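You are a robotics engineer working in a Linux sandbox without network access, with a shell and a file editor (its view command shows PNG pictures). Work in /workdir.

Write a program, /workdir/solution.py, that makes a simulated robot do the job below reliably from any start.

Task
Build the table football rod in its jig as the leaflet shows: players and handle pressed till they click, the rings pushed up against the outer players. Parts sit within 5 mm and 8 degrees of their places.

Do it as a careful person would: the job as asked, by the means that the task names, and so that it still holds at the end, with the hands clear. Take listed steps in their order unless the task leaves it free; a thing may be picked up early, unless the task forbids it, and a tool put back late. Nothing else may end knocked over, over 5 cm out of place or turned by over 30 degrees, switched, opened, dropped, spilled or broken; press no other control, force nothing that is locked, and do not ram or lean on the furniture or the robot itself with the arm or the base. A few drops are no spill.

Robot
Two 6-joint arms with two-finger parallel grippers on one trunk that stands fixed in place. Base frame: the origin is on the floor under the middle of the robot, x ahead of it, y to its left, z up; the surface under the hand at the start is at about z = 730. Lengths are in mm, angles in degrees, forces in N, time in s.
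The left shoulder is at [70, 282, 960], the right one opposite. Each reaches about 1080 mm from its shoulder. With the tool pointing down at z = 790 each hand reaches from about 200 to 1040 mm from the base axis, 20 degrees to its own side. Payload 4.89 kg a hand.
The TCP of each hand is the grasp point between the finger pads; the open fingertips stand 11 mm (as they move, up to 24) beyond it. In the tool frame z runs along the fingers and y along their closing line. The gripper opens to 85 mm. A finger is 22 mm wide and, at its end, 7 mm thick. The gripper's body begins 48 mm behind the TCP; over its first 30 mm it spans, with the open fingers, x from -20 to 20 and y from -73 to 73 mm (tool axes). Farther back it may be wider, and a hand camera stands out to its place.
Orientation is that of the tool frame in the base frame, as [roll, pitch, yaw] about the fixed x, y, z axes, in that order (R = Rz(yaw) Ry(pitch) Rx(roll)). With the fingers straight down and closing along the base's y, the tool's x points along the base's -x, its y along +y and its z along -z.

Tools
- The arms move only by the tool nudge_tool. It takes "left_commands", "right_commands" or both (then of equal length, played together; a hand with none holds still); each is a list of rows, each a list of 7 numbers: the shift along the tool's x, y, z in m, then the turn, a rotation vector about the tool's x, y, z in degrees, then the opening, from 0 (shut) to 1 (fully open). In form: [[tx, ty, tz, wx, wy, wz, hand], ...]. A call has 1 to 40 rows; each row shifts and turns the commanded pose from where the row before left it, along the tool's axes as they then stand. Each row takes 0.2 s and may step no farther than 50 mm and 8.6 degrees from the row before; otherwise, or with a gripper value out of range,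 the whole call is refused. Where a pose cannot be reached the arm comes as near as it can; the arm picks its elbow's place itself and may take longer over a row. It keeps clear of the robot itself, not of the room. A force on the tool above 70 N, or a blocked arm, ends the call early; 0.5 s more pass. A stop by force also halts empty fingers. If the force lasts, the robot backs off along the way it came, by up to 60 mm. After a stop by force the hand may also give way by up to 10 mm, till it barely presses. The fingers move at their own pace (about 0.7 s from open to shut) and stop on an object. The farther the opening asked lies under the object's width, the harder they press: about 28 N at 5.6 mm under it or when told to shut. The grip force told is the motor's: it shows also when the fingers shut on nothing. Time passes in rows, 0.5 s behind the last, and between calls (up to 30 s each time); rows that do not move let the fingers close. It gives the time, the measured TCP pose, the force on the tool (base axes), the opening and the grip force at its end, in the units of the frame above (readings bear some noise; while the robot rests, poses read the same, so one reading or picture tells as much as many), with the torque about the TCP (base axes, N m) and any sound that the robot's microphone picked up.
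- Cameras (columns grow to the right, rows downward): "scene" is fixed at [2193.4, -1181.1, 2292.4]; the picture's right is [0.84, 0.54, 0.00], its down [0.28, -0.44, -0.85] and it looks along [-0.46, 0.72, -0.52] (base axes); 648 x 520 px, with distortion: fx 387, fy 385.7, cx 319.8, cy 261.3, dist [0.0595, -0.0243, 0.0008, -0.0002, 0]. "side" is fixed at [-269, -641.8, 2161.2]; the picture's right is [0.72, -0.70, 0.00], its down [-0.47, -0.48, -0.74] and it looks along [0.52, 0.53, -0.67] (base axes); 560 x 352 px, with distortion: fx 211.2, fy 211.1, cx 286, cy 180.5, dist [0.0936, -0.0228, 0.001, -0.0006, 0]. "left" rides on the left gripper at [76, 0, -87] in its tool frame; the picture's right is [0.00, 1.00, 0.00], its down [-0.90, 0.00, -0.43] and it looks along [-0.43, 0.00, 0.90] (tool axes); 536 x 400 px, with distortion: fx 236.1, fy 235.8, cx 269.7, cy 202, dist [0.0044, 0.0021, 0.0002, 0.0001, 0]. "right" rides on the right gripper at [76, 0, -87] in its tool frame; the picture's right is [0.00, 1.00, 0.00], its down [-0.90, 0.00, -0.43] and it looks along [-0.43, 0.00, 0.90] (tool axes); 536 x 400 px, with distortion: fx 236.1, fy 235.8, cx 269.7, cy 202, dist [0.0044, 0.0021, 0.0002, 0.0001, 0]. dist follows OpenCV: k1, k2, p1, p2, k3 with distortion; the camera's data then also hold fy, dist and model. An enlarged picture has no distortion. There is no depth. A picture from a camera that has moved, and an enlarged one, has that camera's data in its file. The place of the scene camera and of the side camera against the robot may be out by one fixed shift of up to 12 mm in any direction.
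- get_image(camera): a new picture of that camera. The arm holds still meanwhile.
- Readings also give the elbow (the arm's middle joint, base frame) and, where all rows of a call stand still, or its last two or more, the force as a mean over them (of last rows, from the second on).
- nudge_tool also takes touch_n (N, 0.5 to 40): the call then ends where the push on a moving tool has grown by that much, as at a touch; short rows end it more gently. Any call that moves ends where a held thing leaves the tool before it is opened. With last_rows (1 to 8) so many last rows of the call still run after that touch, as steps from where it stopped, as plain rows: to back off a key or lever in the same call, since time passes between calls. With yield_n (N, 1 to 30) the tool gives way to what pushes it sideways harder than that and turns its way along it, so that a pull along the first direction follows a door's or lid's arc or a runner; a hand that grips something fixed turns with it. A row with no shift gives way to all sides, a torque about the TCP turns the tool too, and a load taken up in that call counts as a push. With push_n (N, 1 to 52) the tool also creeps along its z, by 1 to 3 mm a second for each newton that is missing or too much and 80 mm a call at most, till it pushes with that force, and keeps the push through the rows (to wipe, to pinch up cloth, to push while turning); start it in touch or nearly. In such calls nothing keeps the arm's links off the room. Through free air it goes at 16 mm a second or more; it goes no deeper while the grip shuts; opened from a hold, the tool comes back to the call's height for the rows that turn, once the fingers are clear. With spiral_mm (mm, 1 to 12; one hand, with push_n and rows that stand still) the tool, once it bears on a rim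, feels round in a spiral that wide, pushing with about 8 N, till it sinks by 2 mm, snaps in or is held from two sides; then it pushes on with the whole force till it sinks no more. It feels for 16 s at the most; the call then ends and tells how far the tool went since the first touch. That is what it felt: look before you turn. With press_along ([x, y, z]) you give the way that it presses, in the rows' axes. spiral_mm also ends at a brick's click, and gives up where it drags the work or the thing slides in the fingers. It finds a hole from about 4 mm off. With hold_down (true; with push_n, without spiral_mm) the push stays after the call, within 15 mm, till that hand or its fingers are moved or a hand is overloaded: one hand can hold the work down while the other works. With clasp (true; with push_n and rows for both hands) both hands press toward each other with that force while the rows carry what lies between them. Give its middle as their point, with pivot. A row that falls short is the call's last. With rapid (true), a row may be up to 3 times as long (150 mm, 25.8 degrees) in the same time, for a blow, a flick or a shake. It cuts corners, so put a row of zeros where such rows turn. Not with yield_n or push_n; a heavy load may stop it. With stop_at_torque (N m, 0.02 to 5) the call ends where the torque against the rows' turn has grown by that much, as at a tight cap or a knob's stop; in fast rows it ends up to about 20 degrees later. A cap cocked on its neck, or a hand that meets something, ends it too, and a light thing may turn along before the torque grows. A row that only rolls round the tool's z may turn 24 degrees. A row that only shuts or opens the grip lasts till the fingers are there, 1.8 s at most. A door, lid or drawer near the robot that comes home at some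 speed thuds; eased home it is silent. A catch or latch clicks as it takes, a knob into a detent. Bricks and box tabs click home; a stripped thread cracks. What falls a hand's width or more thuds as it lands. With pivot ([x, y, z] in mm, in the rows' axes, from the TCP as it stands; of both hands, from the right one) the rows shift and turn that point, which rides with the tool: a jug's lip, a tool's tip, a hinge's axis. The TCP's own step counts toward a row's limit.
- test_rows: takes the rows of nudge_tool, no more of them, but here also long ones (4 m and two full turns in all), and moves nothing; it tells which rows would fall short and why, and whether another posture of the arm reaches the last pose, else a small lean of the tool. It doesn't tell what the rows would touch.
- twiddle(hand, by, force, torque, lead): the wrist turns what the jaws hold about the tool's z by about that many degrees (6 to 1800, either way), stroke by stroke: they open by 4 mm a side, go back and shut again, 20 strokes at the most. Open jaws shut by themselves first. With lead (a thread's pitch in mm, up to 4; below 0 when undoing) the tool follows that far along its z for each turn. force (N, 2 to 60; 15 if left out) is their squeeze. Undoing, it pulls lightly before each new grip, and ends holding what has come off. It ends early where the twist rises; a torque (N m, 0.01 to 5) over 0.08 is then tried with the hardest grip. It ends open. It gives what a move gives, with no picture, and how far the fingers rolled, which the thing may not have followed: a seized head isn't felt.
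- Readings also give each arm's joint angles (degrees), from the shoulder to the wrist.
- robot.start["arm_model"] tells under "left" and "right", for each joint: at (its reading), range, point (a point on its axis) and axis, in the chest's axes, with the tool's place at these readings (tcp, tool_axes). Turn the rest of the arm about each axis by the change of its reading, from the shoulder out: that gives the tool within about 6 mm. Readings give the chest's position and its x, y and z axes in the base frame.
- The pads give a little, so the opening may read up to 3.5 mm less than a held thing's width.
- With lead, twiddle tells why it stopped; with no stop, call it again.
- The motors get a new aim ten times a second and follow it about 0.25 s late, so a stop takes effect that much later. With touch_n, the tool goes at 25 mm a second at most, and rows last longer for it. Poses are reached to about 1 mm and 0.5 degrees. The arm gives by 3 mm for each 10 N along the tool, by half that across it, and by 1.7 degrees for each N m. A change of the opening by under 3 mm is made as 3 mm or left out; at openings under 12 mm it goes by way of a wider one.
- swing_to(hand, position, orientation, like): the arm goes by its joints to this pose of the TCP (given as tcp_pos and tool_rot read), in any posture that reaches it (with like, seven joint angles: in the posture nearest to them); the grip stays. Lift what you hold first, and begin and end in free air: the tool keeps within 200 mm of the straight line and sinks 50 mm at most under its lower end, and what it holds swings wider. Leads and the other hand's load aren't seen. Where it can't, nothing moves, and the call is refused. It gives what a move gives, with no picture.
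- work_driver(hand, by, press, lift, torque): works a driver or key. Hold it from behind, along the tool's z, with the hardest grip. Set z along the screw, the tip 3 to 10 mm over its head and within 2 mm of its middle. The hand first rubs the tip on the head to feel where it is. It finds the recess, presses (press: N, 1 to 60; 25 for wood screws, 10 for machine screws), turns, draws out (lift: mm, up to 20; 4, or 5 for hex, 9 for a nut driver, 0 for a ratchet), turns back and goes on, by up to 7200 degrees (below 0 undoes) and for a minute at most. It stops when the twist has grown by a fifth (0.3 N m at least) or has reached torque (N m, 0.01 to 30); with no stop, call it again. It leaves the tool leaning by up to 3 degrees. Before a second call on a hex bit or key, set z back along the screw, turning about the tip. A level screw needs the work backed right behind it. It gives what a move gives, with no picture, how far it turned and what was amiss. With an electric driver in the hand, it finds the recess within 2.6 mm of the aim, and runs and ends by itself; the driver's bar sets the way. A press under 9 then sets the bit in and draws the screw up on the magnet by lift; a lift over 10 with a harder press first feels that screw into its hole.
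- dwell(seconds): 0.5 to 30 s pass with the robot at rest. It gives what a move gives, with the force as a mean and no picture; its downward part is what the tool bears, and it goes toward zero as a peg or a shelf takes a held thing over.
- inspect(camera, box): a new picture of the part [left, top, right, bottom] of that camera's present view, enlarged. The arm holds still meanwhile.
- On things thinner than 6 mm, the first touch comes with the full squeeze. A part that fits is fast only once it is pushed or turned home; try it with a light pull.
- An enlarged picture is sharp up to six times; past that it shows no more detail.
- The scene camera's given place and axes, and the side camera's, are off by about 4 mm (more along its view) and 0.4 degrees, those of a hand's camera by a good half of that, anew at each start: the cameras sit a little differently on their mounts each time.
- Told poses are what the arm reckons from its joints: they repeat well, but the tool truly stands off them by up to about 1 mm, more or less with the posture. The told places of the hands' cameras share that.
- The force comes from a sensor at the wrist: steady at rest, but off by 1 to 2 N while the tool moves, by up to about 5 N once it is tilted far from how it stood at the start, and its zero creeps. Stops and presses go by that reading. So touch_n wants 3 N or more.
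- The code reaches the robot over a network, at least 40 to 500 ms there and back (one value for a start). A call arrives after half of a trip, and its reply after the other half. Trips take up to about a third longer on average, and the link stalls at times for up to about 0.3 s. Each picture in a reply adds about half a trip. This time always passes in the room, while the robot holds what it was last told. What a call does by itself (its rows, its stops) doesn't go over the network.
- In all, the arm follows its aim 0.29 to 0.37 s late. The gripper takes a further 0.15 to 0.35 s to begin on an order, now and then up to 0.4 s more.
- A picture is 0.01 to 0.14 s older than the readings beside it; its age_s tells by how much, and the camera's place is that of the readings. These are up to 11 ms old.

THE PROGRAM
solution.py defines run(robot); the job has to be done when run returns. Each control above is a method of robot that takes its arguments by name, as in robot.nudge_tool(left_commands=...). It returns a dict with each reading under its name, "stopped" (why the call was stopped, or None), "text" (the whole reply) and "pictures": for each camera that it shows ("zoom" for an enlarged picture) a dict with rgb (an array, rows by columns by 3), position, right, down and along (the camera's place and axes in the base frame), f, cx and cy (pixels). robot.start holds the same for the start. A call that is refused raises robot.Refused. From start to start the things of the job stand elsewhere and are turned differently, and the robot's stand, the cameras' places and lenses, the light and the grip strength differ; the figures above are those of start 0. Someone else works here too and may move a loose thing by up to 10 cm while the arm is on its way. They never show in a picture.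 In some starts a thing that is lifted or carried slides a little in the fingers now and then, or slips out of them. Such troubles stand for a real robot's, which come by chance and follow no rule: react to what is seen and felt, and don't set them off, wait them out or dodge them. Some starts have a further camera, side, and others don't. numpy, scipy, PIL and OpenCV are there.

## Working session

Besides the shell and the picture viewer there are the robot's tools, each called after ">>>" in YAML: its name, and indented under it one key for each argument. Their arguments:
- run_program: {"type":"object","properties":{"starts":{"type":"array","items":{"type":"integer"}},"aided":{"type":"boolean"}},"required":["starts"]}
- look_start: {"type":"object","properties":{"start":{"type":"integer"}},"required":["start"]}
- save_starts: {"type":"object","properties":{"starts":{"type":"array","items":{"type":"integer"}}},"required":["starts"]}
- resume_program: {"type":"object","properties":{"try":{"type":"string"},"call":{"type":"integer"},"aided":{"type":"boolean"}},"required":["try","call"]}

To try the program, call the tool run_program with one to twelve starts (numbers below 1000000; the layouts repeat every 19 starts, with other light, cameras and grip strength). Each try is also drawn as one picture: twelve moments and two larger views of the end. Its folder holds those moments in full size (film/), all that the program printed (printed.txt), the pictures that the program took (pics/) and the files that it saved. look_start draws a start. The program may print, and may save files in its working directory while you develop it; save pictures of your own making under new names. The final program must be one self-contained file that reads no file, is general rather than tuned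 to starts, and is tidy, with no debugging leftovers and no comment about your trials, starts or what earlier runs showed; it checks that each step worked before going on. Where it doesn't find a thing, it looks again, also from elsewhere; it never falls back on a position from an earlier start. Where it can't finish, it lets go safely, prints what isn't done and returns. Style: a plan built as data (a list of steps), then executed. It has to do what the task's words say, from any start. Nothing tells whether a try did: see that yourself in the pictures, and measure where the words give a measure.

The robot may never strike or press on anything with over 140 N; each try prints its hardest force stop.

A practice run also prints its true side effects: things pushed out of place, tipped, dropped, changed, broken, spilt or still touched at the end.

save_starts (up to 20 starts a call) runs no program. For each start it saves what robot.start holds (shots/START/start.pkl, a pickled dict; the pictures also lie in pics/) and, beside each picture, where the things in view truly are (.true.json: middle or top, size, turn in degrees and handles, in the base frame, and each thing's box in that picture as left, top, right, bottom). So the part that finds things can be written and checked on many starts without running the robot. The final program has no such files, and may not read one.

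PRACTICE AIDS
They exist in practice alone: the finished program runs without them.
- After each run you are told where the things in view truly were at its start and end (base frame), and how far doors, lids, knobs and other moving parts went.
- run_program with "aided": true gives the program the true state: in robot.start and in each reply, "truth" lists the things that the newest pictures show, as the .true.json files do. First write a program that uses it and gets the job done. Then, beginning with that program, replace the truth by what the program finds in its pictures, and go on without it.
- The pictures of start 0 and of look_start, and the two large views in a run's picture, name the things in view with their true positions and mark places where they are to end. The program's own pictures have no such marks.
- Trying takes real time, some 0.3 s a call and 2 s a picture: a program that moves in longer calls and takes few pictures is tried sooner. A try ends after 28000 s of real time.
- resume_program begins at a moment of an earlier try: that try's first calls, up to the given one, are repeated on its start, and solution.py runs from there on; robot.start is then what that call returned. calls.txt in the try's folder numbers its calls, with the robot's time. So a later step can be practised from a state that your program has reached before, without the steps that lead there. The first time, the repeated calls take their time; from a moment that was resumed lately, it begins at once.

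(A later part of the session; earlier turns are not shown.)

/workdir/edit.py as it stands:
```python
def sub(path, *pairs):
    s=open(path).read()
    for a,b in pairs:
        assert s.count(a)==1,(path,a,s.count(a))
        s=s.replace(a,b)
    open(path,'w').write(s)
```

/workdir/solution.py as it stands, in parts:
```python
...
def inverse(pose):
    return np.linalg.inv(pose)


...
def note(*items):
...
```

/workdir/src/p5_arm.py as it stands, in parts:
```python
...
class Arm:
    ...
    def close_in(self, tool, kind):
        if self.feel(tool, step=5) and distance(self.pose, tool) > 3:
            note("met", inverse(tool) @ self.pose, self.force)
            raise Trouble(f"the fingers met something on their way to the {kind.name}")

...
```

```bash
cd /workdir && python3 - <<'E'
from edit import sub
sub('src/p5_arm.py',('''            note("met", inverse(tool) @ self.pose, self.force)
''',''))
E
cat final.sh; bash final.sh; wc -l solution.py; sed -n 1,420p solution.py
```

```text
cd /workdir; cat src/p[0-7]_*.py | grep -v '^ *note(.*)$' > solution.py
python3 - <<'P'
import ast,re,collections
s=open('solution.py').read(); t=ast.parse(s)
print(len(s.split('\n')),'lines; notes left:',len(re.findall(r'\bnote\(',s)))
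for n,l in enumerate(s.split('\n'),1):
    if len(l)>120: print('LONG',n,len(l),l.strip()[:150])
words=collections.Counter(re.findall(r'[A-Za-z_]\w*',s))
for node in ast.walk(t):
    if isinstance(node,(ast.FunctionDef,ast.ClassDef)) and words[node.name]<2 and node.name not in('run',): print('UNUSED',node.name)
    if isinstance(node,ast.Attribute) and isinstance(node.ctx,ast.Store) and words[node.attr]<2: print('UNUSED attr',node.attr)
    if isinstance(node,(ast.FunctionDef,ast.Module)):
        st={n.id for n in ast.walk(node) if isinstance(n,ast.Name) and isinstance(n.ctx,ast.Store)}
        if isinstance(node,ast.FunctionDef): st|={a.arg for a in node.args.args if a.arg!='self'}
        ld={n.id for n in ast.walk(node) if isinstance(n,ast.Name) and isinstance(n.ctx,ast.Load)}
        if st-ld-{'_'}: print('UNUSED in',getattr(node,'name','module'),st-ld-{'_'})
    if isinstance(node,(ast.Import,ast.ImportFrom)):
        for a in node.names:
            if words[a.asname or a.name]<2: print('UNUSED import',a.name)
P
1534 lines; notes left: 0
UNUSED in module {'SIZE', 'CORNER', 'length', 'CELL', 'grips', 'vital', 'direct', 'cost', 'flat_looks'}
1533 solution.py
"""Builds the table football rod in its jig.

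PLAN, at the end of the file, lists the leaflet's steps; `run` carries them out one by one. Things are spotted by their
colours in the hand cameras' pictures and measured by matching their edges. Lengths are in mm, angles in degrees and
forces in N; a pose is a 4x4 matrix, in the base frame unless said otherwise.
"""

from dataclasses import dataclass
from functools import cached_property, lru_cache
from itertools import islice, product

import cv2
import numpy as np
from scipy.spatial.transform import Rotation

TABLE = 730.0
BOARD, PEDESTAL, AXIS = 12.0, 31.0, 45.0    # heights in the jig
NESTS = (190, 0, -190)                      # along the jig, from left to right
GROOVE = 20.0                               # from a shell's origin toward its head
COLLARS = 35.0                              # from the rod's middle to the middle between its collars


# ------------------------------------------------------------------ poses

def frame(shift=(0, 0, 0), turn=(0, 0, 0)):
    """A 4x4 pose from a shift (mm) and a rotation vector (degrees)."""
    pose = np.eye(4)
    pose[:3, :3] = cv2.Rodrigues(np.radians(np.asarray(turn, float)))[0]
    pose[:3, 3] = shift
    return pose


def level(position, yaw=0.0):
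    return frame(position, (0, 0, yaw))


def tool_pose(position, yaw=0.0, tilt=0.0):
    """Fingers down and the camera looking toward `yaw`; a positive tilt swings the camera in over the fingers."""
    return level(position, yaw) @ frame(turn=(0, 180 + tilt, 0))


def raised(pose, by):
    return frame((0, 0, by)) @ pose


def backed(tool, by):
    """The tool drawn back along its fingers."""
    return tool @ frame((0, 0, -by))


def inverse(pose):
    return np.linalg.inv(pose)


def carry(pose, points):
    return np.asarray(points, float) @ pose[:3, :3].T + pose[:3, 3]


def turn_of(pose):
    return Rotation.from_matrix(pose[:3, :3]).as_rotvec(degrees=True)


def yaw_of(pose):
    return np.degrees(np.arctan2(-pose[0, 1], pose[1, 1]))


def angle(a, b):
    return np.degrees(np.arccos(np.clip(dot(a, b), -1, 1)))


def distance(a, b):
    return np.linalg.norm(a[:3, 3] - b[:3, 3])


def slight(change, size):
    """Whether a change of pose is under so many mm and degrees."""
    return max(np.linalg.norm(change[:3, 3]), np.linalg.norm(turn_of(change))) < size


def lying(pose, along, height, yaw):
    """Spreads in a part's own axes for doubts along the table, in height and about the vertical."""
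    up = pose[2, :3] ** 2
    return np.sqrt(np.r_[along ** 2 * (1 - up) + height ** 2 * up, yaw ** 2 * up])


def unit(vectors):
    return vectors / np.maximum(np.linalg.norm(vectors, axis=-1, keepdims=True), 1e-9)


def dot(a, b):
    return (a * b).sum(-1)


# ------------------------------------------------------------------ shapes

class Shape:
    """Short edges to match in pictures, and the solids that hide things or stand in their way."""

    def __init__(self, contrast=0.1):
        self.contrast = contrast          # the step in log colour that its edges are sure to make
        self.edges = np.zeros((0, 14))    # both ends, the normals of both faces, rounding, shows as a crease
        self.solids = np.zeros((0, 7))    # low corner, high corner, largest radius about x

    def edge(self, a, b, normals, rounding=0.0, crease=False, piece=8.0):
        cuts = np.linspace(a, b, max(1, round(np.linalg.norm(np.subtract(b, a)) / piece)) + 1)
        pieces = [np.r_[p, q, normals[0], normals[1], rounding, crease] for p, q in zip(cuts, cuts[1:])]
        self.edges = np.vstack([self.edges, *pieces])

    def solid(self, low, high, radius=np.inf):
        self.solids = np.vstack([self.solids, np.r_[low, high, radius]])
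        return self

    def box(self, xs, ys, zs, rounding, creases=False, piece=8.0):
        low, high = np.array([sorted(xs), sorted(ys), sorted(zs)], float).T
        inner, axes = (low + rounding, high - rounding), np.eye(3)
        for i, j in ((1, 2), (0, 2), (0, 1)):
            for si, sj in ((0, 0), (0, 1), (1, 0), (1, 1)):
                a, b = inner[0].copy(), inner[1].copy()
                a[i] = b[i] = inner[si][i]
                a[j] = b[j] = inner[sj][j]
                self.edge(a, b, (axes[i] * (2 * si - 1), axes[j] * (2 * sj - 1)), rounding, creases, piece)
        return self.solid(low + 0.3 * (1 + rounding), high - 0.3 * (1 + rounding))

    def mark(self, corners):
        """A flat, upward-facing polygon of another colour."""
        for a, b in zip(corners, np.roll(corners, -1, axis=0)):
            self.edge(a, b, ((0, 0, 1), (0, 0, 1)), crease=True)
        return self

    def dot_mark(self, centre, radius):
        angles = np.arange(8) * np.pi / 4
        return self.mark(centre + 1.04 * radius * np.stack([np.cos(angles), np.sin(angles), 0 * angles], 1))

    def lathe(self, profile, creases=(), piece=8.0, sides=36):
        """A body turned about x; the profile's (x, radius) points run over the outside from low x to high x."""
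        angles = np.arange(sides + 1) * 2 * np.pi / sides
        spokes = np.stack([0 * angles, np.cos(angles), np.sin(angles)], 1) * 2 / (1 + np.cos(np.pi / sides))
        middles, axis, faces = unit(spokes[1:] + spokes[:-1]), np.eye(3)[0], []
        for (x0, r0), (x1, r1) in zip(profile, profile[1:]):
            faces.append(unit(middles * (x1 - x0) - axis * (r1 - r0)))
            if x1 - x0 > 1.5:
                self.solid((x0 + 0.01, -r0, -r0), (x1 - 0.01, r0, r0), min(r0, r1) - 0.4)
                for k in range(sides):
                    self.edge(axis * x0 + spokes[k] * r0, axis * x1 + spokes[k] * r1,
                              (faces[-1][k - 1], faces[-1][k]), piece=piece)
        for n, (x, r) in enumerate(profile[1:-1]):
            for k in range(sides):
                self.edge(axis * x + spokes[k] * r, axis * x + spokes[k + 1] * r,
                          (faces[n][k], faces[n + 1][k]), crease=n + 1 in creases)
        return self

    def outline(self, eye):
        """Both ends of the edges that show from the eye."""
        a, b, first, second = (self.edges[:, k:k + 3] for k in (0, 3, 6, 9))
        sight = unit(eye - (a + b) / 2)
        facing = np.stack([dot(first, sight), dot(second, sight)])
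        shown = (facing.prod(0) < 0) | ((facing.min(0) > 0.1) & (self.edges[:, 13] > 0))
        outward = unit(np.cross(b - a, sight))
        outward *= (np.sign(dot(outward, first + second)) * self.edges[:, 12])[:, None]
        return np.stack([a + outward, b + outward])[:, shown]

    def points(self):
        """Points all over it, just under its skin."""
        return (self.edges[:, :3] - 1.5 * unit(self.edges[:, 6:9] + self.edges[:, 9:12]))[::3]

    def cuts(self, starts, ends):
        """Which of the straight stretches pass through a solid."""
        start, ray = starts[:, None], (ends - starts)[:, None] + 1e-9
        low, high = (self.solids[:, :3] - start) / ray, (self.solids[:, 3:6] - start) / ray
        enter = np.maximum(np.minimum(low, high).max(-1), 0)
        leave = np.minimum(np.maximum(low, high).min(-1), 1)
        start, ray = start[..., 1:], ray[..., 1:]
        nearest = np.clip(-dot(start, ray) / dot(ray, ray), enter, leave)
        off_axis = np.linalg.norm(start + nearest[..., None] * ray, axis=-1)
        return ((enter < leave) & (off_axis < self.solids[:, 6])).any(1)


def blocked(starts, ends, things):
    """Which stretches pass through one of the things."""
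    hit = np.zeros(len(starts), bool)
    for thing in things:
        hit |= thing.kind.shape.cuts(carry(inverse(thing.pose), starts), carry(inverse(thing.pose), ends))
    return hit


def clear(points, way, things):
    """Whether points that ride with the tool get along the way without touching one of the things."""
    stations = [carry(pose, points) for pose in way]
    return not any(blocked(a, b, things).any() for a, b in zip(stations, stations[1:]))


def fingertip(opening):
    """How far the fingertips stand beyond the TCP."""
    return float(np.interp(opening, [0, 25, 35, 51, 70, 85], [24.1, 24.0, 23.5, 21.0, 16.5, 11.3]))


def gripper_shape(opening):
    shape, tip, pad = Shape(), fingertip(opening), opening / 2
    for x, ys, zs in ((12, (pad - 0.5, pad + 9), (tip - 45, tip + 0.5)),
                      (12, (pad, pad + 15), (tip - 45, tip - 12)),
                      (15, (pad, pad + 23), (-60, tip - 30)),
                      (21, (pad, pad + 33), (-60, tip - 42)),
                      (21, (pad / 2, max(pad + 33, 60)), (-60, min(tip - 58, -40)))):
        shape.solid((-x, ys[0], zs[0]), (x, ys[1], zs[1])).solid((-x, -ys[1], zs[0]), (x, -ys[0], zs[1]))
    return shape.solid((-21, -60, -80), (21, 60, -48)).solid((-38, -70, -140), (38, 70, -72))


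@lru_cache
def hand_points(opening):
    """Points all over the leading faces of the gripper, its camera and the wrist."""
    boxes = gripper_shape(opening).solid((38, -30, -140), (105, 30, -70)).solid((-60, -60, -260), (60, 60, -140)).solids
    return np.array([(x, y, box[5]) for box in boxes
                     for x in np.linspace(box[0], box[3], int(box[3] - box[0]) // 9 + 2)
                     for y in np.linspace(box[1], box[4], int(box[4] - box[1]) // 9 + 2)])


def leaflet_shape():
    """A tent card; the origin lies at the middle of its front foot."""
    shape = Shape()
    for z in range(0, 265, 15):
        shape.solid((0.364 * z - 3, -215, z), (196 - 0.364 * z, 215, z + 15))
    return shape


def jig_shape():
    """x runs toward the players' heads and y to the left, from the table under the middle player."""
    shape = Shape().box((-75, 69.5), (-224.8, 224.8), (0, BOARD), 0.7, piece=16)
    for y in NESTS:
        shape.box((-20.1, 42.6), (y - 16.25, y + 16.25), (2, PEDESTAL), 0.1, creases=True, piece=11)
        for back, end, mouth, half in ((-71.2, -64.6, -36.6, 12.85), (69.3, 65, 45.9, 11)):
            shape.box((end, back), (y - half - 6.9, y + half + 6.9), (2, 40), 0.7, piece=12)
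            for side in (-1, 1):
                shape.box((end, mouth), (y + side * half, y + side * (half + 6.9)), (2, 40), 0.7, piece=12)
    for x, y in product((-20.4, 54.6), (-125, 125)):
        shape.dot_mark((x, y, BOARD + 0.8), 4)
    shape.solid((99, -290, 0), (134, 208, 4))     # the rings' channel
    shape.solid((158, -220, 0), (194, 140, 4))    # the rod's stand, and its posts
    return shape.solid((158, 128, 0), (194, 142, 27)).solid((158, -222, 0), (194, -208, 27))


def shell_shape(front):
    """x runs from the boot to the head; the origin lies under the foot of the shirt."""
    shape, cuts = Shape(), (-63.2, -47.75, -31.85, -20, 0, 43, 64.7)
    halves, roundings = (11.9, 9.9, 10.5, 14, 17.05, 9.5), (1.3, 2, 2.1, 2.4, 3.1, 3)
    depths = (12.7, 8.9, 9.1, 14, 14, 9.4) if front else (9.4, 8.9, 8.6, 14, 14, 8.8)
    for xs, half, depth, rounding in zip(zip(cuts, cuts[1:]), halves, depths, roundings):
        shape.box(xs, (-half, half), (0, depth) if front else (14 - depth, 14), rounding, piece=7)
    x, _, z = shape.edges[:, :3].T / 2 + shape.edges[:, 3:6].T / 2
    shape.edges = shape.edges[(np.abs(x - GROOVE) > 10) | ((z > 7) == front)]
    face, normal = (0, (0, 0, -1)) if front else (14, (0, 0, 1))
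    for x in (GROOVE - 8.3, GROOVE + 8.3):
        shape.edge((x, -14, face), (x, 14, face), (normal, normal), crease=True)
    if front:
        return shape.mark([(23.85, -14.5, 14.1), (31, -14.5, 14.1), (31, 14.5, 14.1), (23.85, 14.5, 14.1)])
    return shape.dot_mark((-10.2, 0, 17), 2.3)


def ring_shape(bore, profile):
    first, last = profile[0][0], profile[-1][0]
    return Shape().lathe([(first + 1, bore), (first, bore), *profile, (last, bore), (last - 1, bore)],
                         creases=(1, 2, len(profile) + 1, len(profile) + 2), piece=5)


def bevelled(radius, half):
    return [(-half, radius - 0.75), (0.75 - half, radius), (half - 0.75, radius), (half, radius - 0.75)]


def rod_shape():
    """The collars lie toward -x."""
    shape = Shape(0.03).lathe([(-300, 0), (-300, 6.8), (-298, 8), (298, 8), (300, 6.8), (300, 0)], piece=12)
    for x in (-COLLARS - 19.25, -COLLARS + 19.25):
        shape.lathe([(x - 1, 8), (x - 1, 10.5), (x + 1, 10.5), (x + 1, 8)])
    return shape


def handle_shape():
    """The mouth lies toward -x."""
    return Shape().lathe([(-49, 8.4), (-49.9, 8.4), (-49.9, 15), (-47, 16.2), (-41.6, 16.05), (-34, 13.6), (10, 16.15),
                          (25, 16.2), (40.5, 15.8), (47.4, 13.8), (49.9, 12.3), (49.9, 0)], creases=(1,), piece=6)


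# ------------------------------------------------------------------ matching shapes to pictures

def ramp(value, low, high):
    return np.clip((value - low) / (high - low), 0, 1)


def colour_shares(rgb):
    """How much each pixel looks like each material, judged against the green of the table so that light cancels."""
    red, green, blue = np.moveaxis(np.log(cv2.GaussianBlur(rgb, (0, 0), 0.7) + 8), -1, 0)
    table = (green - red > 0.15) & (green - blue > 0.03) & (green > np.log(45))
    a, b, light = (value - (np.median(value[table]) if table.sum() > 500 else usual)
                   for value, usual in ((red - green, -0.35), (blue - green, -0.22), (green, np.log(135))))
    hue, shade = a + 0.33 * b, light - 1.1 * b    # both stay the same in a shadow
    brightest = light + np.maximum(np.maximum(a - 0.45, b - 0.25), 0)
    green = ramp(hue, 0.32, 0.18) * ramp(b, 0.3, 0.15)
    shares = {"green": green,
              "other": 1 - green,
              "red": ramp(hue, 0.75, 1.15) * ramp(light + a, -0.6, -0.2),
              "white": ramp(light + 2 * b, -0.1, 1.1) * ramp(hue, 0.1, 0.25) * ramp(hue, 0.9, 0.6),
              "black": ramp(brightest, -0.25, -0.65) * ramp(shade, -0.5, -0.9),
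              "blue": ramp(b - a, 0.35, 0.65),
              "wood": ramp(hue, 0.2, 0.35) * ramp(hue, 1.1, 0.85) * ramp(shade, -0.5, -0.1),
              "brown": ramp(hue, 0.35, 0.5) * ramp(hue, 1.4, 1.1) * ramp(shade, 0.3, -0.4) * ramp(shade, -1.3, -0.9)}
    return {name: np.float32(share) for name, share in shares.items()}


class Picture:
    """A hand camera's picture. `mount` is the camera's offset from its told place, shared by all its pictures."""

    def __init__(self, data, mount, gripper):
        self.rgb = np.asarray(data["rgb"], np.float32)
        self.told = frame(data["position"])
        axes = np.column_stack([data["right"], data["down"], data["along"]])
        self.told[:3, :3] = Rotation.from_matrix(axes).as_matrix()
        self.mount, self.gripper = mount, gripper
        self.focal = np.array([data["f"], data.get("fy", data["f"])], float)
        self.centre = np.array([data["cx"], data["cy"]], float)
        self.dist = data.get("dist", np.zeros(5))
        self.tone = cv2.GaussianBlur(np.log(self.rgb + 25), (0, 0), 0.7)

    @cached_property
    def plain_colours(self):
        return colour_shares(self.rgb)

    @cached_property
    def colours(self):
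        return self.plain_colours

    @property
    def pose(self):
        return self.told @ self.mount

    def project(self, points):
        local = carry(inverse(self.pose), points)
        x, y = np.moveaxis(local[..., :2] / np.maximum(local[..., 2:], 1), -1, 0)
        k1, k2, p1, p2, k3 = self.dist
        r2 = np.minimum(x * x + y * y, 2.2)
        scale = 1 + r2 * (k1 + r2 * (k2 + r2 * k3))
        bent = np.stack([x * scale + 2 * p1 * x * y + p2 * (r2 + 2 * x * x),
                         y * scale + 2 * p2 * x * y + p1 * (r2 + 2 * y * y)], -1)
        return self.centre + self.focal * bent

    def sees(self, points, hiders=()):
        pixels = self.project(points)
        seen = ((pixels > 2) & (pixels < np.array(self.rgb.shape[1::-1]) - 3)).all(-1)
        seen[seen] = ~blocked(points[seen], self.pose[:3, 3], [self.gripper, *hiders])
        return seen

    def fade(self, things, to):
        """Weakens the colours where the things show, and at the border."""
        weight = np.pad(np.ones(np.subtract(self.rgb.shape[:2], 2), np.float32), 1)
        for thing in things:
            for solid in thing.kind.shape.solids:
                corners = carry(thing.pose, list(product(*zip(solid[:3], solid[3:6]))))
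                if carry(inverse(self.pose), corners)[:, 2].min() > 10:
                    cv2.fillConvexPoly(weight, cv2.convexHull(np.int32(self.project(corners))), to)
        self.colours = {colour: share * weight for colour, share in self.colours.items()}

    @staticmethod
    def sample(image, pixels):
        flat = pixels.reshape(-1, pixels.shape[-2], 2).astype(np.float32)
        values = cv2.remap(image, flat, None, cv2.INTER_LINEAR, borderMode=cv2.BORDER_REPLICATE)
        return values.reshape(*pixels.shape[:-1], -1)

    def visible_edges(self, thing, hiders):
        a, b = carry(thing.pose, thing.kind.shape.outline(carry(inverse(thing.pose), self.pose[:3, 3])))
        hiders = [thing, *hiders]
        keep = self.sees(0.8 * a + 0.2 * b, hiders) & self.sees(0.2 * a + 0.8 * b, hiders)
        keep &= np.linalg.norm(self.project(a) - self.project(b), axis=1) > 1
        return a[keep], b[keep]

    def across_edges(self, a, b, pose, offsets, width):
        """The step in colour at offsets (mm) across each edge a-b, the size of a pixel there, and how the
        edge's offset changes with small moves of the shape at `pose` and of the camera."""
        middle, pa, pb = (a + b) / 2, self.project(a), self.project(b)
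        normal = unit(pb - pa)[:, ::-1] * [1, -1]
        pixel = np.maximum(carry(inverse(self.pose), middle)[:, 2], 30) / self.focal[0]
        line = pa[:, None] + np.linspace(0.1, 0.9, 7)[:, None] * (pb - pa)[:, None]
        grid = line[:, :, None] + offsets[:, None] * (normal / pixel[:, None])[:, None, None]
        reach = (np.maximum(0.7, width / pixel)[:, None] * normal)[:, None, None]
        step = (self.sample(self.tone, grid + reach) - self.sample(self.tone, grid - reach)).mean(1)
        moves = [about @ frame(d[:3], d[3:]) @ inverse(about)
                 for about, size in ((pose, 0.01), (self.pose, -0.01)) for d in np.eye(6) * size]
        shifts = [dot(self.project(carry(move, middle)) - self.project(middle), normal) * pixel for move in moves]
        return np.linalg.norm(step, axis=-1), pixel, np.stack(shifts, 1) / 0.01


def locate(pictures, kind, guess, loose, hiders=(), loose_mount=(0, 0, 0, 0, 0, 0)):
    """Matches a shape's edges, starting from a guess with the spreads `loose` (mm and degrees, in its own axes).

    Gives the pose and the share of edges that are borne out. With `loose_mount` it also corrects the camera's mount.
    """
    spread, state = np.r_[loose, loose_mount].astype(float), np.zeros(12)
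    mount, chance = pictures[0].mount.copy(), np.random.default_rng(0)

    def apply():
        shift = state * spread
        pictures[0].mount[:] = mount @ frame(shift[6:9], shift[9:])
        return guess @ frame(shift[:3], shift[3:6])

    def measure(offsets, width):
        pose = apply()
        edges = [(picture, *picture.visible_edges(Thing(kind, pose), hiders)) for picture in pictures]
        found = [picture.across_edges(a, b, pose, offsets, width) for picture, a, b in edges if len(a)]
        if sum(len(steps) for steps, _, _ in found) < 6:
            raise LookupError
        steps, pixel, slopes = (np.concatenate(values) for values in zip(*found))
        return steps / kind.shape.contrast, pixel, slopes * spread

    try:
        _, pixel, slopes = measure(np.zeros(1), 0.2)
        doubt, fine = np.sqrt((slopes ** 2).sum(1).mean()), max(0.3, 0.5 * np.median(pixel))
        for scale in (1.0, 0.5, 0.25, 0.12):
            if doubt * scale > fine:
                offsets = np.linspace(-1, 1, 61) * 3 * doubt * scale
                steps, _, slopes = measure(offsets, 0.2 + 0.15 * doubt * scale)
                tries = chance.normal(size=(4000, 12)) * scale * np.linspace(0, 1, 4000)[:, None] ** 0.2
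                index = np.clip(np.rint(30 + tries @ slopes.T / (offsets[1] - offsets[0])), 0, 60).astype(int)
                score = np.log1p(np.minimum(steps, 5))[np.arange(len(steps)), index].mean(1)
```

>>> run_program:
  starts: [200,201,202,203,204,205,206,207,208,209]
  aided: false

```text
start 200: the program ran to its end; ended at 658 s after 391 calls; force stops 0; side effects: none; picture: runs/047_start200/film.png
truly, at the start (base frame, mm): player back shell middle [697.0, 238.0, 739.0], turned 169.0 degrees; player back shell middle [611.0, -439.0, 739.0], turned -32.0 degrees; player back shell middle [482.0, -343.0, 739.0], turned 155.0 degrees; football rod middle [781.0, -130.0, 758.0], turned 0.0 degrees; spacer middle [721.0, 24.0, 749.0], turned 0.0 degrees; buffer middle [722.0, -124.0, 751.0], turned 91.0 degrees; spacer middle [722.0, 99.0, 749.0], turned 0.0 degrees; buffer middle [722.0, -189.0, 751.0], turned -90.0 degrees; bearing middle [722.0, -45.0, 753.0], turned 180.0 degrees; player front shell middle [527.0, 222.0, 737.0], turned 119.0 degrees; player front shell middle [484.0, -101.0, 737.0], turned -12.0 degrees; player front shell middle [560.0, -639.0, 737.0], turned 80.0 degrees; rod handle middle [722.0, -305.0, 750.0], turned -2.0 degrees
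truly, at the end (base frame, mm): player back shell middle [605.0, 100.0, 770.0], turned -90.0 degrees; player back shell middle [607.0, -280.0, 770.0], turned -90.0 degrees; player back shell middle [606.0, -89.0, 770.0], turned -90.0 degrees; football rod middle [625.0, -123.0, 775.0], turned -180.0 degrees; spacer middle [626.0, -303.0, 774.0], turned -2.0 degrees; buffer middle [624.0, 143.0, 774.0], turned 179.0 degrees; spacer middle [624.0, 123.0, 774.0], turned -16.0 degrees; buffer middle [626.0, -323.0, 774.0], turned -180.0 degrees; bearing middle [626.0, -347.0, 774.0], turned -180.0 degrees; player front shell middle [605.0, 100.0, 782.0], turned -90.0 degrees; player front shell middle [606.0, -89.0, 782.0], turned -90.0 degrees; player front shell middle [607.0, -280.0, 782.0], turned -90.0 degrees; rod handle middle [627.0, -423.0, 774.0], turned 1.0 degrees
The rod is built.

start 201: the program ran to its end; ended at 626 s after 418 calls; force stops 0; side effects: none; picture: runs/047_start201/film.png
truly, at the start (base frame, mm): player back shell middle [457.0, 410.0, 739.0], turned -100.0 degrees; player back shell middle [366.0, -103.0, 739.0], turned -17.0 degrees; player back shell middle [456.0, -476.0, 739.0], turned 46.0 degrees; football rod middle [681.0, -30.0, 758.0], turned 0.0 degrees; spacer middle [622.0, 124.0, 749.0], turned 0.0 degrees; buffer middle [622.0, -24.0, 751.0], turned 91.0 degrees; spacer middle [622.0, 199.0, 749.0], turned 0.0 degrees; buffer middle [622.0, -89.0, 751.0], turned -90.0 degrees; bearing middle [622.0, 55.0, 753.0], turned 180.0 degrees; player front shell middle [368.0, 227.0, 737.0], turned -161.0 degrees; player front shell middle [356.0, 52.0, 737.0], turned -8.0 degrees; player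 front shell middle [453.0, -323.0, 737.0], turned -121.0 degrees; rod handle middle [622.0, -205.0, 750.0], turned -2.0 degrees; leaflet middle [826.0, -106.0, 863.0], turned -93.0 degrees
truly, at the end (base frame, mm): player back shell middle [505.0, 199.0, 770.0], turned -90.0 degrees; player back shell middle [506.0, 11.0, 770.0], turned -90.0 degrees; player back shell middle [507.0, -180.0, 770.0], turned -90.0 degrees; football rod middle [525.0, -24.0, 775.0], turned -180.0 degrees; spacer middle [526.0, -203.0, 774.0], turned 178.0 degrees; buffer middle [524.0, 242.0, 774.0], turned 0.0 degrees; spacer middle [524.0, 222.0, 774.0], turned 1.0 degrees; buffer middle [526.0, -223.0, 774.0], turned -1.0 degrees; bearing middle [526.0, -248.0, 774.0], turned -180.0 degrees; player front shell middle [505.0, 199.0, 782.0], turned -90.0 degrees; player front shell middle [506.0, 10.0, 782.0], turned -90.0 degrees; player front shell middle [507.0, -180.0, 782.0], turned -90.0 degrees; rod handle middle [527.0, -324.0, 774.0], turned 180.0 degrees; wash nozzle middle [420.0, -840.0, 746.0], turned -90.0 degrees; wash nozzle middle [480.0, -840.0, 746.0], turned -90.0 degrees; wash nozzle middle [540.0, -840.0, 746.0], turned -90.0 degrees
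Trouble in 'lay the right front shell': the front shell slipped out of the fingers
The rod is built.

start 202: the program ran to its end; ended at 722 s after 438 calls; force stops 0; side effects: none; picture: runs/047_start202/film.png
truly, at the start (base frame, mm): player back shell middle [468.0, 264.0, 739.0], turned -123.0 degrees; player back shell middle [434.0, -75.0, 739.0], turned -169.0 degrees; player back shell middle [538.0, -362.0, 739.0], turned 45.0 degrees; football rod middle [731.0, -80.0, 758.0], turned 0.0 degrees; spacer middle [672.0, 74.0, 749.0], turned 0.0 degrees; buffer middle [672.0, -74.0, 751.0], turned 91.0 degrees; spacer middle [672.0, 149.0, 749.0], turned 0.0 degrees; buffer middle [672.0, -139.0, 751.0], turned -90.0 degrees; bearing middle [672.0, 5.0, 753.0], turned 180.0 degrees; player front shell middle [660.0, 278.0, 737.0], turned 84.0 degrees; player front shell middle [422.0, 67.0, 737.0], turned -125.0 degrees; player front shell middle [514.0, -508.0, 737.0], turned -110.0 degrees; rod handle middle [672.0, -255.0, 750.0], turned -2.0 degrees; leaflet middle [896.0, -113.0, 863.0], turned -84.0 degrees
truly, at the end (base frame, mm): player back shell middle [555.0, 149.0, 770.0], turned -90.0 degrees; player back shell middle [556.0, -39.0, 770.0], turned -90.0 degrees; player back shell middle [556.0, -230.0, 770.0], turned -90.0 degrees; football rod middle [575.0, -73.0, 775.0], turned -180.0 degrees; spacer middle [576.0, -253.0, 774.0], turned -180.0 degrees; buffer middle [574.0, 193.0, 774.0], turned -1.0 degrees; spacer middle [574.0, 173.0, 774.0], turned 0.0 degrees; buffer middle [576.0, -274.0, 774.0], turned -180.0 degrees; bearing middle [576.0, -298.0, 774.0], turned -180.0 degrees; player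 front shell middle [555.0, 149.0, 782.0], turned -90.0 degrees; player front shell middle [556.0, -40.0, 782.0], turned -90.0 degrees; player front shell middle [557.0, -230.0, 782.0], turned -90.0 degrees; rod handle middle [576.0, -373.0, 774.0], turned 0.0 degrees; wash nozzle middle [470.0, -890.0, 746.0], turned -90.0 degrees
The rod is built.

start 203: the program ran to its end; ended at 983 s after 587 calls; force stops 0; side effects: none; picture: runs/047_start203/film.png
truly, at the start (base frame, mm): player back shell middle [380.0, 190.0, 739.0], turned -150.0 degrees; player back shell middle [384.0, -168.0, 739.0], turned 9.0 degrees; player back shell middle [562.0, -483.0, 739.0], turned 4.0 degrees; football rod middle [681.0, -80.0, 758.0], turned 0.0 degrees; spacer middle [622.0, 74.0, 749.0], turned 0.0 degrees; buffer middle [622.0, -74.0, 751.0], turned 91.0 degrees; spacer middle [622.0, 149.0, 749.0], turned 0.0 degrees; buffer middle [622.0, -139.0, 751.0], turned -90.0 degrees; bearing middle [622.0, 5.0, 753.0], turned 180.0 degrees; player front shell middle [543.0, 311.0, 737.0], turned 44.0 degrees; player front shell middle [379.0, 7.0, 737.0], turned 23.0 degrees; player front shell middle [479.0, -355.0, 737.0], turned 63.0 degrees; rod handle middle [622.0, -255.0, 750.0], turned -2.0 degrees; leaflet middle [857.0, -44.0, 863.0], turned -82.0 degrees
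truly, at the end (base frame, mm): player back shell middle [506.0, 149.0, 770.0], turned -90.0 degrees; player back shell middle [506.0, -39.0, 770.0], turned -90.0 degrees; player back shell middle [507.0, -230.0, 770.0], turned -90.0 degrees; football rod middle [526.0, -73.0, 775.0], turned -180.0 degrees; spacer middle [526.0, -253.0, 774.0], turned 0.0 degrees; buffer middle [525.0, 192.0, 774.0], turned 179.0 degrees; spacer middle [525.0, 172.0, 774.0], turned 1.0 degrees; buffer middle [526.0, -273.0, 774.0], turned -180.0 degrees; bearing middle [526.0, -297.0, 774.0], turned -180.0 degrees; player front shell middle [506.0, 149.0, 782.0], turned -90.0 degrees; player front shell middle [506.0, -39.0, 782.0], turned -90.0 degrees; player front shell middle [507.0, -230.0, 782.0], turned -90.0 degrees; rod handle middle [526.0, -373.0, 774.0], turned 0.0 degrees; wash nozzle middle [420.0, -890.0, 746.0], turned -90.0 degrees; wash nozzle middle [480.0, -890.0, 746.0], turned -90.0 degrees
Trouble in 'lay the middle front shell': the front shell slipped out of the fingers
Trouble in 'lay the middle front shell': the front shell does not sink into its place
Trouble in 'lay the middle front shell': the front shell does not sink into its place
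The rod is built.

start 204: the program did not end by itself; ended at 110 s after 36 calls; force stops 0; side effects: none; picture: runs/047_start204/film.png
truly, at the start (base frame, mm): player back shell middle [362.0, 248.0, 739.0], turned -167.0 degrees; player back shell middle [369.0, -277.0, 739.0], turned -15.0 degrees; player back shell middle [559.0, -460.0, 739.0], turned -154.0 degrees; football rod middle [681.0, -80.0, 758.0], turned 0.0 degrees; spacer middle [622.0, 74.0, 749.0], turned 0.0 degrees; buffer middle [622.0, -74.0, 751.0], turned 91.0 degrees; spacer middle [622.0, 149.0, 749.0], turned 0.0 degrees; buffer middle [622.0, -139.0, 751.0], turned -90.0 degrees; bearing middle [622.0, 5.0, 753.0], turned 180.0 degrees; player front shell middle [565.0, 279.0, 737.0], turned 115.0 degrees; player front shell middle [388.0, -41.0, 737.0], turned 7.0 degrees; player front shell middle [399.0, -434.0, 737.0], turned -24.0 degrees; rod handle middle [622.0, -255.0, 750.0], turned -2.0 degrees; leaflet middle [838.0, 29.0, 863.0], turned -82.0 degrees
truly, at the end (base frame, mm): player back shell middle [362.0, 248.0, 739.0], turned -167.0 degrees; player back shell middle [369.0, -277.0, 739.0], turned -15.0 degrees; player back shell middle [559.0, -460.0, 739.0], turned -154.0 degrees; football rod middle [681.0, -80.0, 758.0], turned 0.0 degrees; spacer middle [622.0, 74.0, 749.0], turned 0.0 degrees; buffer middle [622.0, -74.0, 751.0], turned 91.0 degrees; spacer middle [622.0, 149.0, 749.0], turned 0.0 degrees; buffer middle [622.0, -139.0, 751.0], turned -90.0 degrees; bearing middle [622.0, 5.0, 753.0], turned 180.0 degrees; player front shell middle [565.0, 279.0, 737.0], turned 115.0 degrees; player front shell middle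 [388.0, -41.0, 737.0], turned 7.0 degrees; player front shell middle [399.0, -434.0, 737.0], turned -24.0 degrees; rod handle middle [622.0, -255.0, 750.0], turned -2.0 degrees; leaflet middle [838.0, 29.0, 863.0], turned -82.0 degrees

start 205: the program ran to its end; ended at 609 s after 379 calls; force stops 0; side effects: none; picture: runs/047_start205/film.png
truly, at the start (base frame, mm): player back shell middle [358.0, 329.0, 739.0], turned -154.0 degrees; player back shell middle [335.0, -250.0, 739.0], turned 9.0 degrees; player back shell middle [350.0, -395.0, 739.0], turned -93.0 degrees; football rod middle [631.0, -130.0, 758.0], turned 0.0 degrees; spacer middle [571.0, 24.0, 749.0], turned 0.0 degrees; buffer middle [572.0, -124.0, 751.0], turned 91.0 degrees; spacer middle [572.0, 99.0, 749.0], turned 0.0 degrees; buffer middle [572.0, -189.0, 751.0], turned -90.0 degrees; bearing middle [572.0, -45.0, 753.0], turned 180.0 degrees; player front shell middle [321.0, -40.0, 737.0], turned -46.0 degrees; player front shell middle [370.0, 177.0, 737.0], turned 81.0 degrees; player front shell middle [532.0, -451.0, 737.0], turned -89.0 degrees; rod handle middle [572.0, -305.0, 750.0], turned -2.0 degrees; leaflet middle [799.0, -142.0, 863.0], turned -87.0 degrees
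truly, at the end (base frame, mm): player back shell middle [456.0, 99.0, 770.0], turned -90.0 degrees; player back shell middle [456.0, -89.0, 770.0], turned -90.0 degrees; player back shell middle [456.0, -280.0, 770.0], turned -90.0 degrees; football rod middle [475.0, -123.0, 775.0], turned -180.0 degrees; spacer middle [475.0, -303.0, 774.0], turned 177.0 degrees; buffer middle [475.0, 143.0, 774.0], turned 180.0 degrees; spacer middle [475.0, 123.0, 774.0], turned 180.0 degrees; buffer middle [475.0, -323.0, 774.0], turned -180.0 degrees; bearing middle [475.0, -347.0, 774.0], turned -2.0 degrees; player front shell middle [456.0, -89.0, 782.0], turned -90.0 degrees; player front shell middle [456.0, 99.0, 782.0], turned -90.0 degrees; player front shell middle [456.0, -280.0, 782.0], turned -90.0 degrees; rod handle middle [475.0, -423.0, 774.0], turned 0.0 degrees
The rod is built.

start 206: the program ran to its end; ended at 642 s after 389 calls; force stops 0; side effects: none; picture: runs/047_start206/film.png
truly, at the start (base frame, mm): player back shell middle [439.0, 405.0, 739.0], turned -140.0 degrees; player back shell middle [383.0, -166.0, 739.0], turned 33.0 degrees; player back shell middle [420.0, -322.0, 739.0], turned 63.0 degrees; football rod middle [681.0, -30.0, 758.0], turned 0.0 degrees; spacer middle [622.0, 124.0, 749.0], turned 0.0 degrees; buffer middle [622.0, -24.0, 751.0], turned 91.0 degrees; spacer middle [622.0, 199.0, 749.0], turned 0.0 degrees; buffer middle [622.0, -89.0, 751.0], turned -90.0 degrees; bearing middle [622.0, 55.0, 753.0], turned 180.0 degrees; player front shell middle [441.0, 298.0, 737.0], turned 91.0 degrees; player front shell middle [371.0, 84.0, 737.0], turned 52.0 degrees; player front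 shell middle [483.0, -515.0, 737.0], turned -37.0 degrees; rod handle middle [622.0, -205.0, 750.0], turned -2.0 degrees; leaflet middle [814.0, -95.0, 863.0], turned -92.0 degrees
truly, at the end (base frame, mm): player back shell middle [506.0, 199.0, 770.0], turned -90.0 degrees; player back shell middle [507.0, 11.0, 770.0], turned -90.0 degrees; player back shell middle [507.0, -180.0, 770.0], turned -90.0 degrees; football rod middle [526.0, -23.0, 775.0], turned -180.0 degrees; spacer middle [526.0, -203.0, 774.0], turned 0.0 degrees; buffer middle [525.0, 242.0, 774.0], turned 180.0 degrees; spacer middle [525.0, 222.0, 774.0], turned 0.0 degrees; buffer middle [526.0, -223.0, 774.0], turned 0.0 degrees; bearing middle [526.0, -247.0, 774.0], turned -180.0 degrees; player front shell middle [506.0, 199.0, 782.0], turned -90.0 degrees; player front shell middle [507.0, 11.0, 782.0], turned -90.0 degrees; player front shell middle [507.0, -180.0, 782.0], turned -90.0 degrees; rod handle middle [526.0, -323.0, 774.0], turned 1.0 degrees; wash nozzle middle [420.0, -840.0, 746.0], turned -90.0 degrees; wash nozzle middle [480.0, -840.0, 746.0], turned -90.0 degrees; wash nozzle middle [540.0, -840.0, 746.0], turned -90.0 degrees
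The rod is built.

start 207: the program ran to its end; ended at 781 s after 418 calls; force stops 0; side effects: none; picture: runs/047_start207/film.png
truly, at the start (base frame, mm): player back shell middle [543.0, 272.0, 739.0], turned -101.0 degrees; player back shell middle [542.0, -304.0, 739.0], turned 79.0 degrees; player back shell middle [622.0, -455.0, 739.0], turned -13.0 degrees; football rod middle [781.0, -80.0, 758.0], turned 0.0 degrees; spacer middle [722.0, 74.0, 749.0], turned 0.0 degrees; buffer middle [722.0, -74.0, 751.0], turned 91.0 degrees; spacer middle [722.0, 149.0, 749.0], turned 0.0 degrees; buffer middle [722.0, -139.0, 751.0], turned -90.0 degrees; bearing middle [722.0, 5.0, 753.0], turned 180.0 degrees; player front shell middle [714.0, 279.0, 737.0], turned -17.0 degrees; player front shell middle [476.0, 152.0, 737.0], turned 164.0 degrees; player front shell middle [514.0, -465.0, 737.0], turned 49.0 degrees; rod handle middle [722.0, -255.0, 750.0], turned -2.0 degrees; leaflet middle [969.0, -119.0, 863.0], turned -87.0 degrees
truly, at the end (base frame, mm): player back shell middle [606.0, 150.0, 770.0], turned -90.0 degrees; player back shell middle [607.0, -39.0, 770.0], turned -90.0 degrees; player back shell middle [606.0, -230.0, 770.0], turned -90.0 degrees; football rod middle [625.0, -73.0, 775.0], turned -180.0 degrees; spacer middle [626.0, -253.0, 774.0], turned 0.0 degrees; buffer middle [625.0, 194.0, 774.0], turned 0.0 degrees; spacer middle [625.0, 174.0, 774.0], turned 0.0 degrees; buffer middle [626.0, -273.0, 774.0], turned 180.0 degrees; bearing middle [626.0, -297.0, 774.0], turned 179.0 degrees; player front shell middle [606.0, 150.0, 782.0], turned -90.0 degrees; player front shell middle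 [607.0, -39.0, 782.0], turned -90.0 degrees; player front shell middle [606.0, -230.0, 782.0], turned -90.0 degrees; rod handle middle [626.0, -373.0, 774.0], turned 4.0 degrees
The rod is built.

start 208: the program ran to its end; ended at 757 s after 387 calls; force stops 0; side effects: none; picture: runs/047_start208/film.png
truly, at the start (base frame, mm): player back shell middle [370.0, 328.0, 739.0], turned 141.0 degrees; player back shell middle [348.0, -118.0, 739.0], turned 53.0 degrees; player back shell middle [538.0, -396.0, 739.0], turned 177.0 degrees; football rod middle [681.0, -30.0, 758.0], turned 0.0 degrees; spacer middle [622.0, 124.0, 749.0], turned 0.0 degrees; buffer middle [622.0, -24.0, 751.0], turned 91.0 degrees; spacer middle [622.0, 199.0, 749.0], turned 0.0 degrees; buffer middle [622.0, -89.0, 751.0], turned -90.0 degrees; bearing middle [622.0, 55.0, 753.0], turned 180.0 degrees; player front shell middle [513.0, 325.0, 737.0], turned 60.0 degrees; player front shell middle [365.0, 105.0, 737.0], turned -4.0 degrees; player front shell middle [318.0, -324.0, 737.0], turned -13.0 degrees; rod handle middle [622.0, -205.0, 750.0], turned -2.0 degrees; leaflet middle [869.0, -17.0, 863.0], turned -90.0 degrees
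truly, at the end (base frame, mm): player back shell middle [506.0, 199.0, 770.0], turned -90.0 degrees; player back shell middle [507.0, 11.0, 770.0], turned -90.0 degrees; player back shell middle [507.0, -180.0, 770.0], turned -90.0 degrees; football rod middle [525.0, -23.0, 775.0], turned -180.0 degrees; spacer middle [526.0, -203.0, 774.0], turned 1.0 degrees; buffer middle [525.0, 242.0, 774.0], turned 169.0 degrees; spacer middle [525.0, 222.0, 774.0], turned 2.0 degrees; buffer middle [525.0, -223.0, 774.0], turned -180.0 degrees; bearing middle [526.0, -247.0, 774.0], turned 0.0 degrees; player front shell middle [506.0, 199.0, 782.0], turned -90.0 degrees; player front shell middle [507.0, 10.0, 782.0], turned -90.0 degrees; player front shell middle [507.0, -180.0, 782.0], turned -90.0 degrees; rod handle middle [526.0, -323.0, 774.0], turned 0.0 degrees; wash nozzle middle [420.0, -840.0, 746.0], turned -90.0 degrees; wash nozzle middle [480.0, -840.0, 746.0], turned -90.0 degrees; wash nozzle middle [540.0, -840.0, 746.0], turned -90.0 degrees
The rod is built.

start 209: the program ran to its end; ended at 649 s after 380 calls; force stops 0; side effects: none; picture: runs/047_start209/film.png
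truly, at the start (base frame, mm): player back shell middle [520.0, 353.0, 739.0], turned -62.0 degrees; player back shell middle [617.0, -378.0, 739.0], turned -135.0 degrees; player back shell middle [499.0, -356.0, 739.0], turned 172.0 degrees; football rod middle [781.0, -80.0, 758.0], turned 0.0 degrees; spacer middle [722.0, 74.0, 749.0], turned 0.0 degrees; buffer middle [722.0, -74.0, 751.0], turned 91.0 degrees; spacer middle [722.0, 149.0, 749.0], turned 0.0 degrees; buffer middle [722.0, -139.0, 751.0], turned -90.0 degrees; bearing middle [722.0, 5.0, 753.0], turned 180.0 degrees; player front shell middle [658.0, 320.0, 737.0], turned 35.0 degrees; player front shell middle [468.0, -1.0, 737.0], turned 134.0 degrees; player front shell middle [548.0, -565.0, 737.0], turned -18.0 degrees; rod handle middle [722.0, -255.0, 750.0], turned -2.0 degrees
truly, at the end (base frame, mm): player back shell middle [605.0, 150.0, 770.0], turned -90.0 degrees; player back shell middle [607.0, -230.0, 770.0], turned -90.0 degrees; player back shell middle [606.0, -39.0, 770.0], turned -90.0 degrees; football rod middle [625.0, -73.0, 775.0], turned -180.0 degrees; spacer middle [626.0, -253.0, 774.0], turned -1.0 degrees; buffer middle [624.0, 193.0, 774.0], turned 0.0 degrees; spacer middle [624.0, 173.0, 774.0], turned 2.0 degrees; buffer middle [626.0, -274.0, 774.0], turned -180.0 degrees; bearing middle [626.0, -298.0, 774.0], turned 180.0 degrees; player front shell middle [605.0, 150.0, 782.0], turned -90.0 degrees; player front shell middle [606.0, -40.0, 782.0], turned -90.0 degrees; player front shell middle [607.0, -230.0, 782.0], turned -90.0 degrees; rod handle middle [627.0, -373.0, 774.0], turned 1.0 degrees
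The rod is built.
```

```bash
cd /workdir; ls runs/047_start204; cat runs/047_start204/printed.txt; tail -8 runs/047_start204/calls.txt; free -m; nproc; cat /sys/fs/cgroup/memory.max /sys/fs/cgroup/memory.events /sys/fs/cgroup/memory.peak 2>/dev/null; ls -la --time-style=full-iso runs/047_start20*/printed.txt runs/047_start20*/solution.py; dmesg 2>/dev/null | tail
```

```text
calls.txt
film
film.png
pics
printed.txt
solution.py
29 82.5 s nudge_tool
30 82.9 s get_image
31 88.2 s nudge_tool
32 88.6 s get_image
33 93.9 s nudge_tool
34 94.3 s get_image
35 107.5 s nudge_tool
36 110.1 s nudge_tool
               total        used        free      shared  buff/cache   available
Mem:            3987         361        3600          13         248        3626
Swap:              0           0           0
2
-rw-r--r-- 1 agent agent    18 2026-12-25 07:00:47.497365989 +0000 runs/047_start200/printed.txt
-rw-r--r-- 1 agent agent 76698 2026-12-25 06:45:00.301492883 +0000 runs/047_start200/solution.py
-rw-r--r-- 1 agent agent   101 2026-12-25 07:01:42.753365989 +0000 runs/047_start201/printed.txt
-rw-r--r-- 1 agent agent 76698 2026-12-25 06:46:57.480460322 +0000 runs/047_start201/solution.py
-rw-r--r-- 1 agent agent    18 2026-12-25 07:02:17.286044617 +0000 runs/047_start202/printed.txt
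-rw-r--r-- 1 agent agent 76698 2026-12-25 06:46:09.145276433 +0000 runs/047_start202/solution.py
-rw-r--r-- 1 agent agent   274 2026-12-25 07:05:58.421365989 +0000 runs/047_start203/printed.txt
-rw-r--r-- 1 agent agent 76698 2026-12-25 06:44:59.755507559 +0000 runs/047_start203/solution.py
-rw-r--r-- 1 agent agent     0 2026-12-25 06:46:01.650048114 +0000 runs/047_start204/printed.txt
-rw-r--r-- 1 agent agent 76698 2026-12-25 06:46:01.085365989 +0000 runs/047_start204/solution.py
-rw-r--r-- 1 agent agent    18 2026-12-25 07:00:38.653365989 +0000 runs/047_start205/printed.txt
-rw-r--r-- 1 agent agent 76698 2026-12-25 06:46:52.005958117 +0000 runs/047_start205/solution.py
-rw-r--r-- 1 agent agent    18 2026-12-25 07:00:21.173365989 +0000 runs/047_start206/printed.txt
-rw-r--r-- 1 agent agent 76698 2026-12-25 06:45:02.160776621 +0000 runs/047_start206/solution.py
-rw-r--r-- 1 agent agent    18 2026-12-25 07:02:46.565365989 +0000 runs/047_start207/printed.txt
-rw-r--r-- 1 agent agent 76698 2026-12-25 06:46:10.559366542 +0000 runs/047_start207/solution.py
-rw-r--r-- 1 agent agent    18 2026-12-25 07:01:23.057365989 +0000 runs/047_start208/printed.txt
-rw-r--r-- 1 agent agent 76698 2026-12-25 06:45:02.353360875 +0000 runs/047_start208/solution.py
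-rw-r--r-- 1 agent agent    18 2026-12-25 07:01:09.281365989 +0000 runs/047_start209/printed.txt
-rw-r--r-- 1 agent agent 76698 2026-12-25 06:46:08.631951261 +0000 runs/047_start209/solution.py
```

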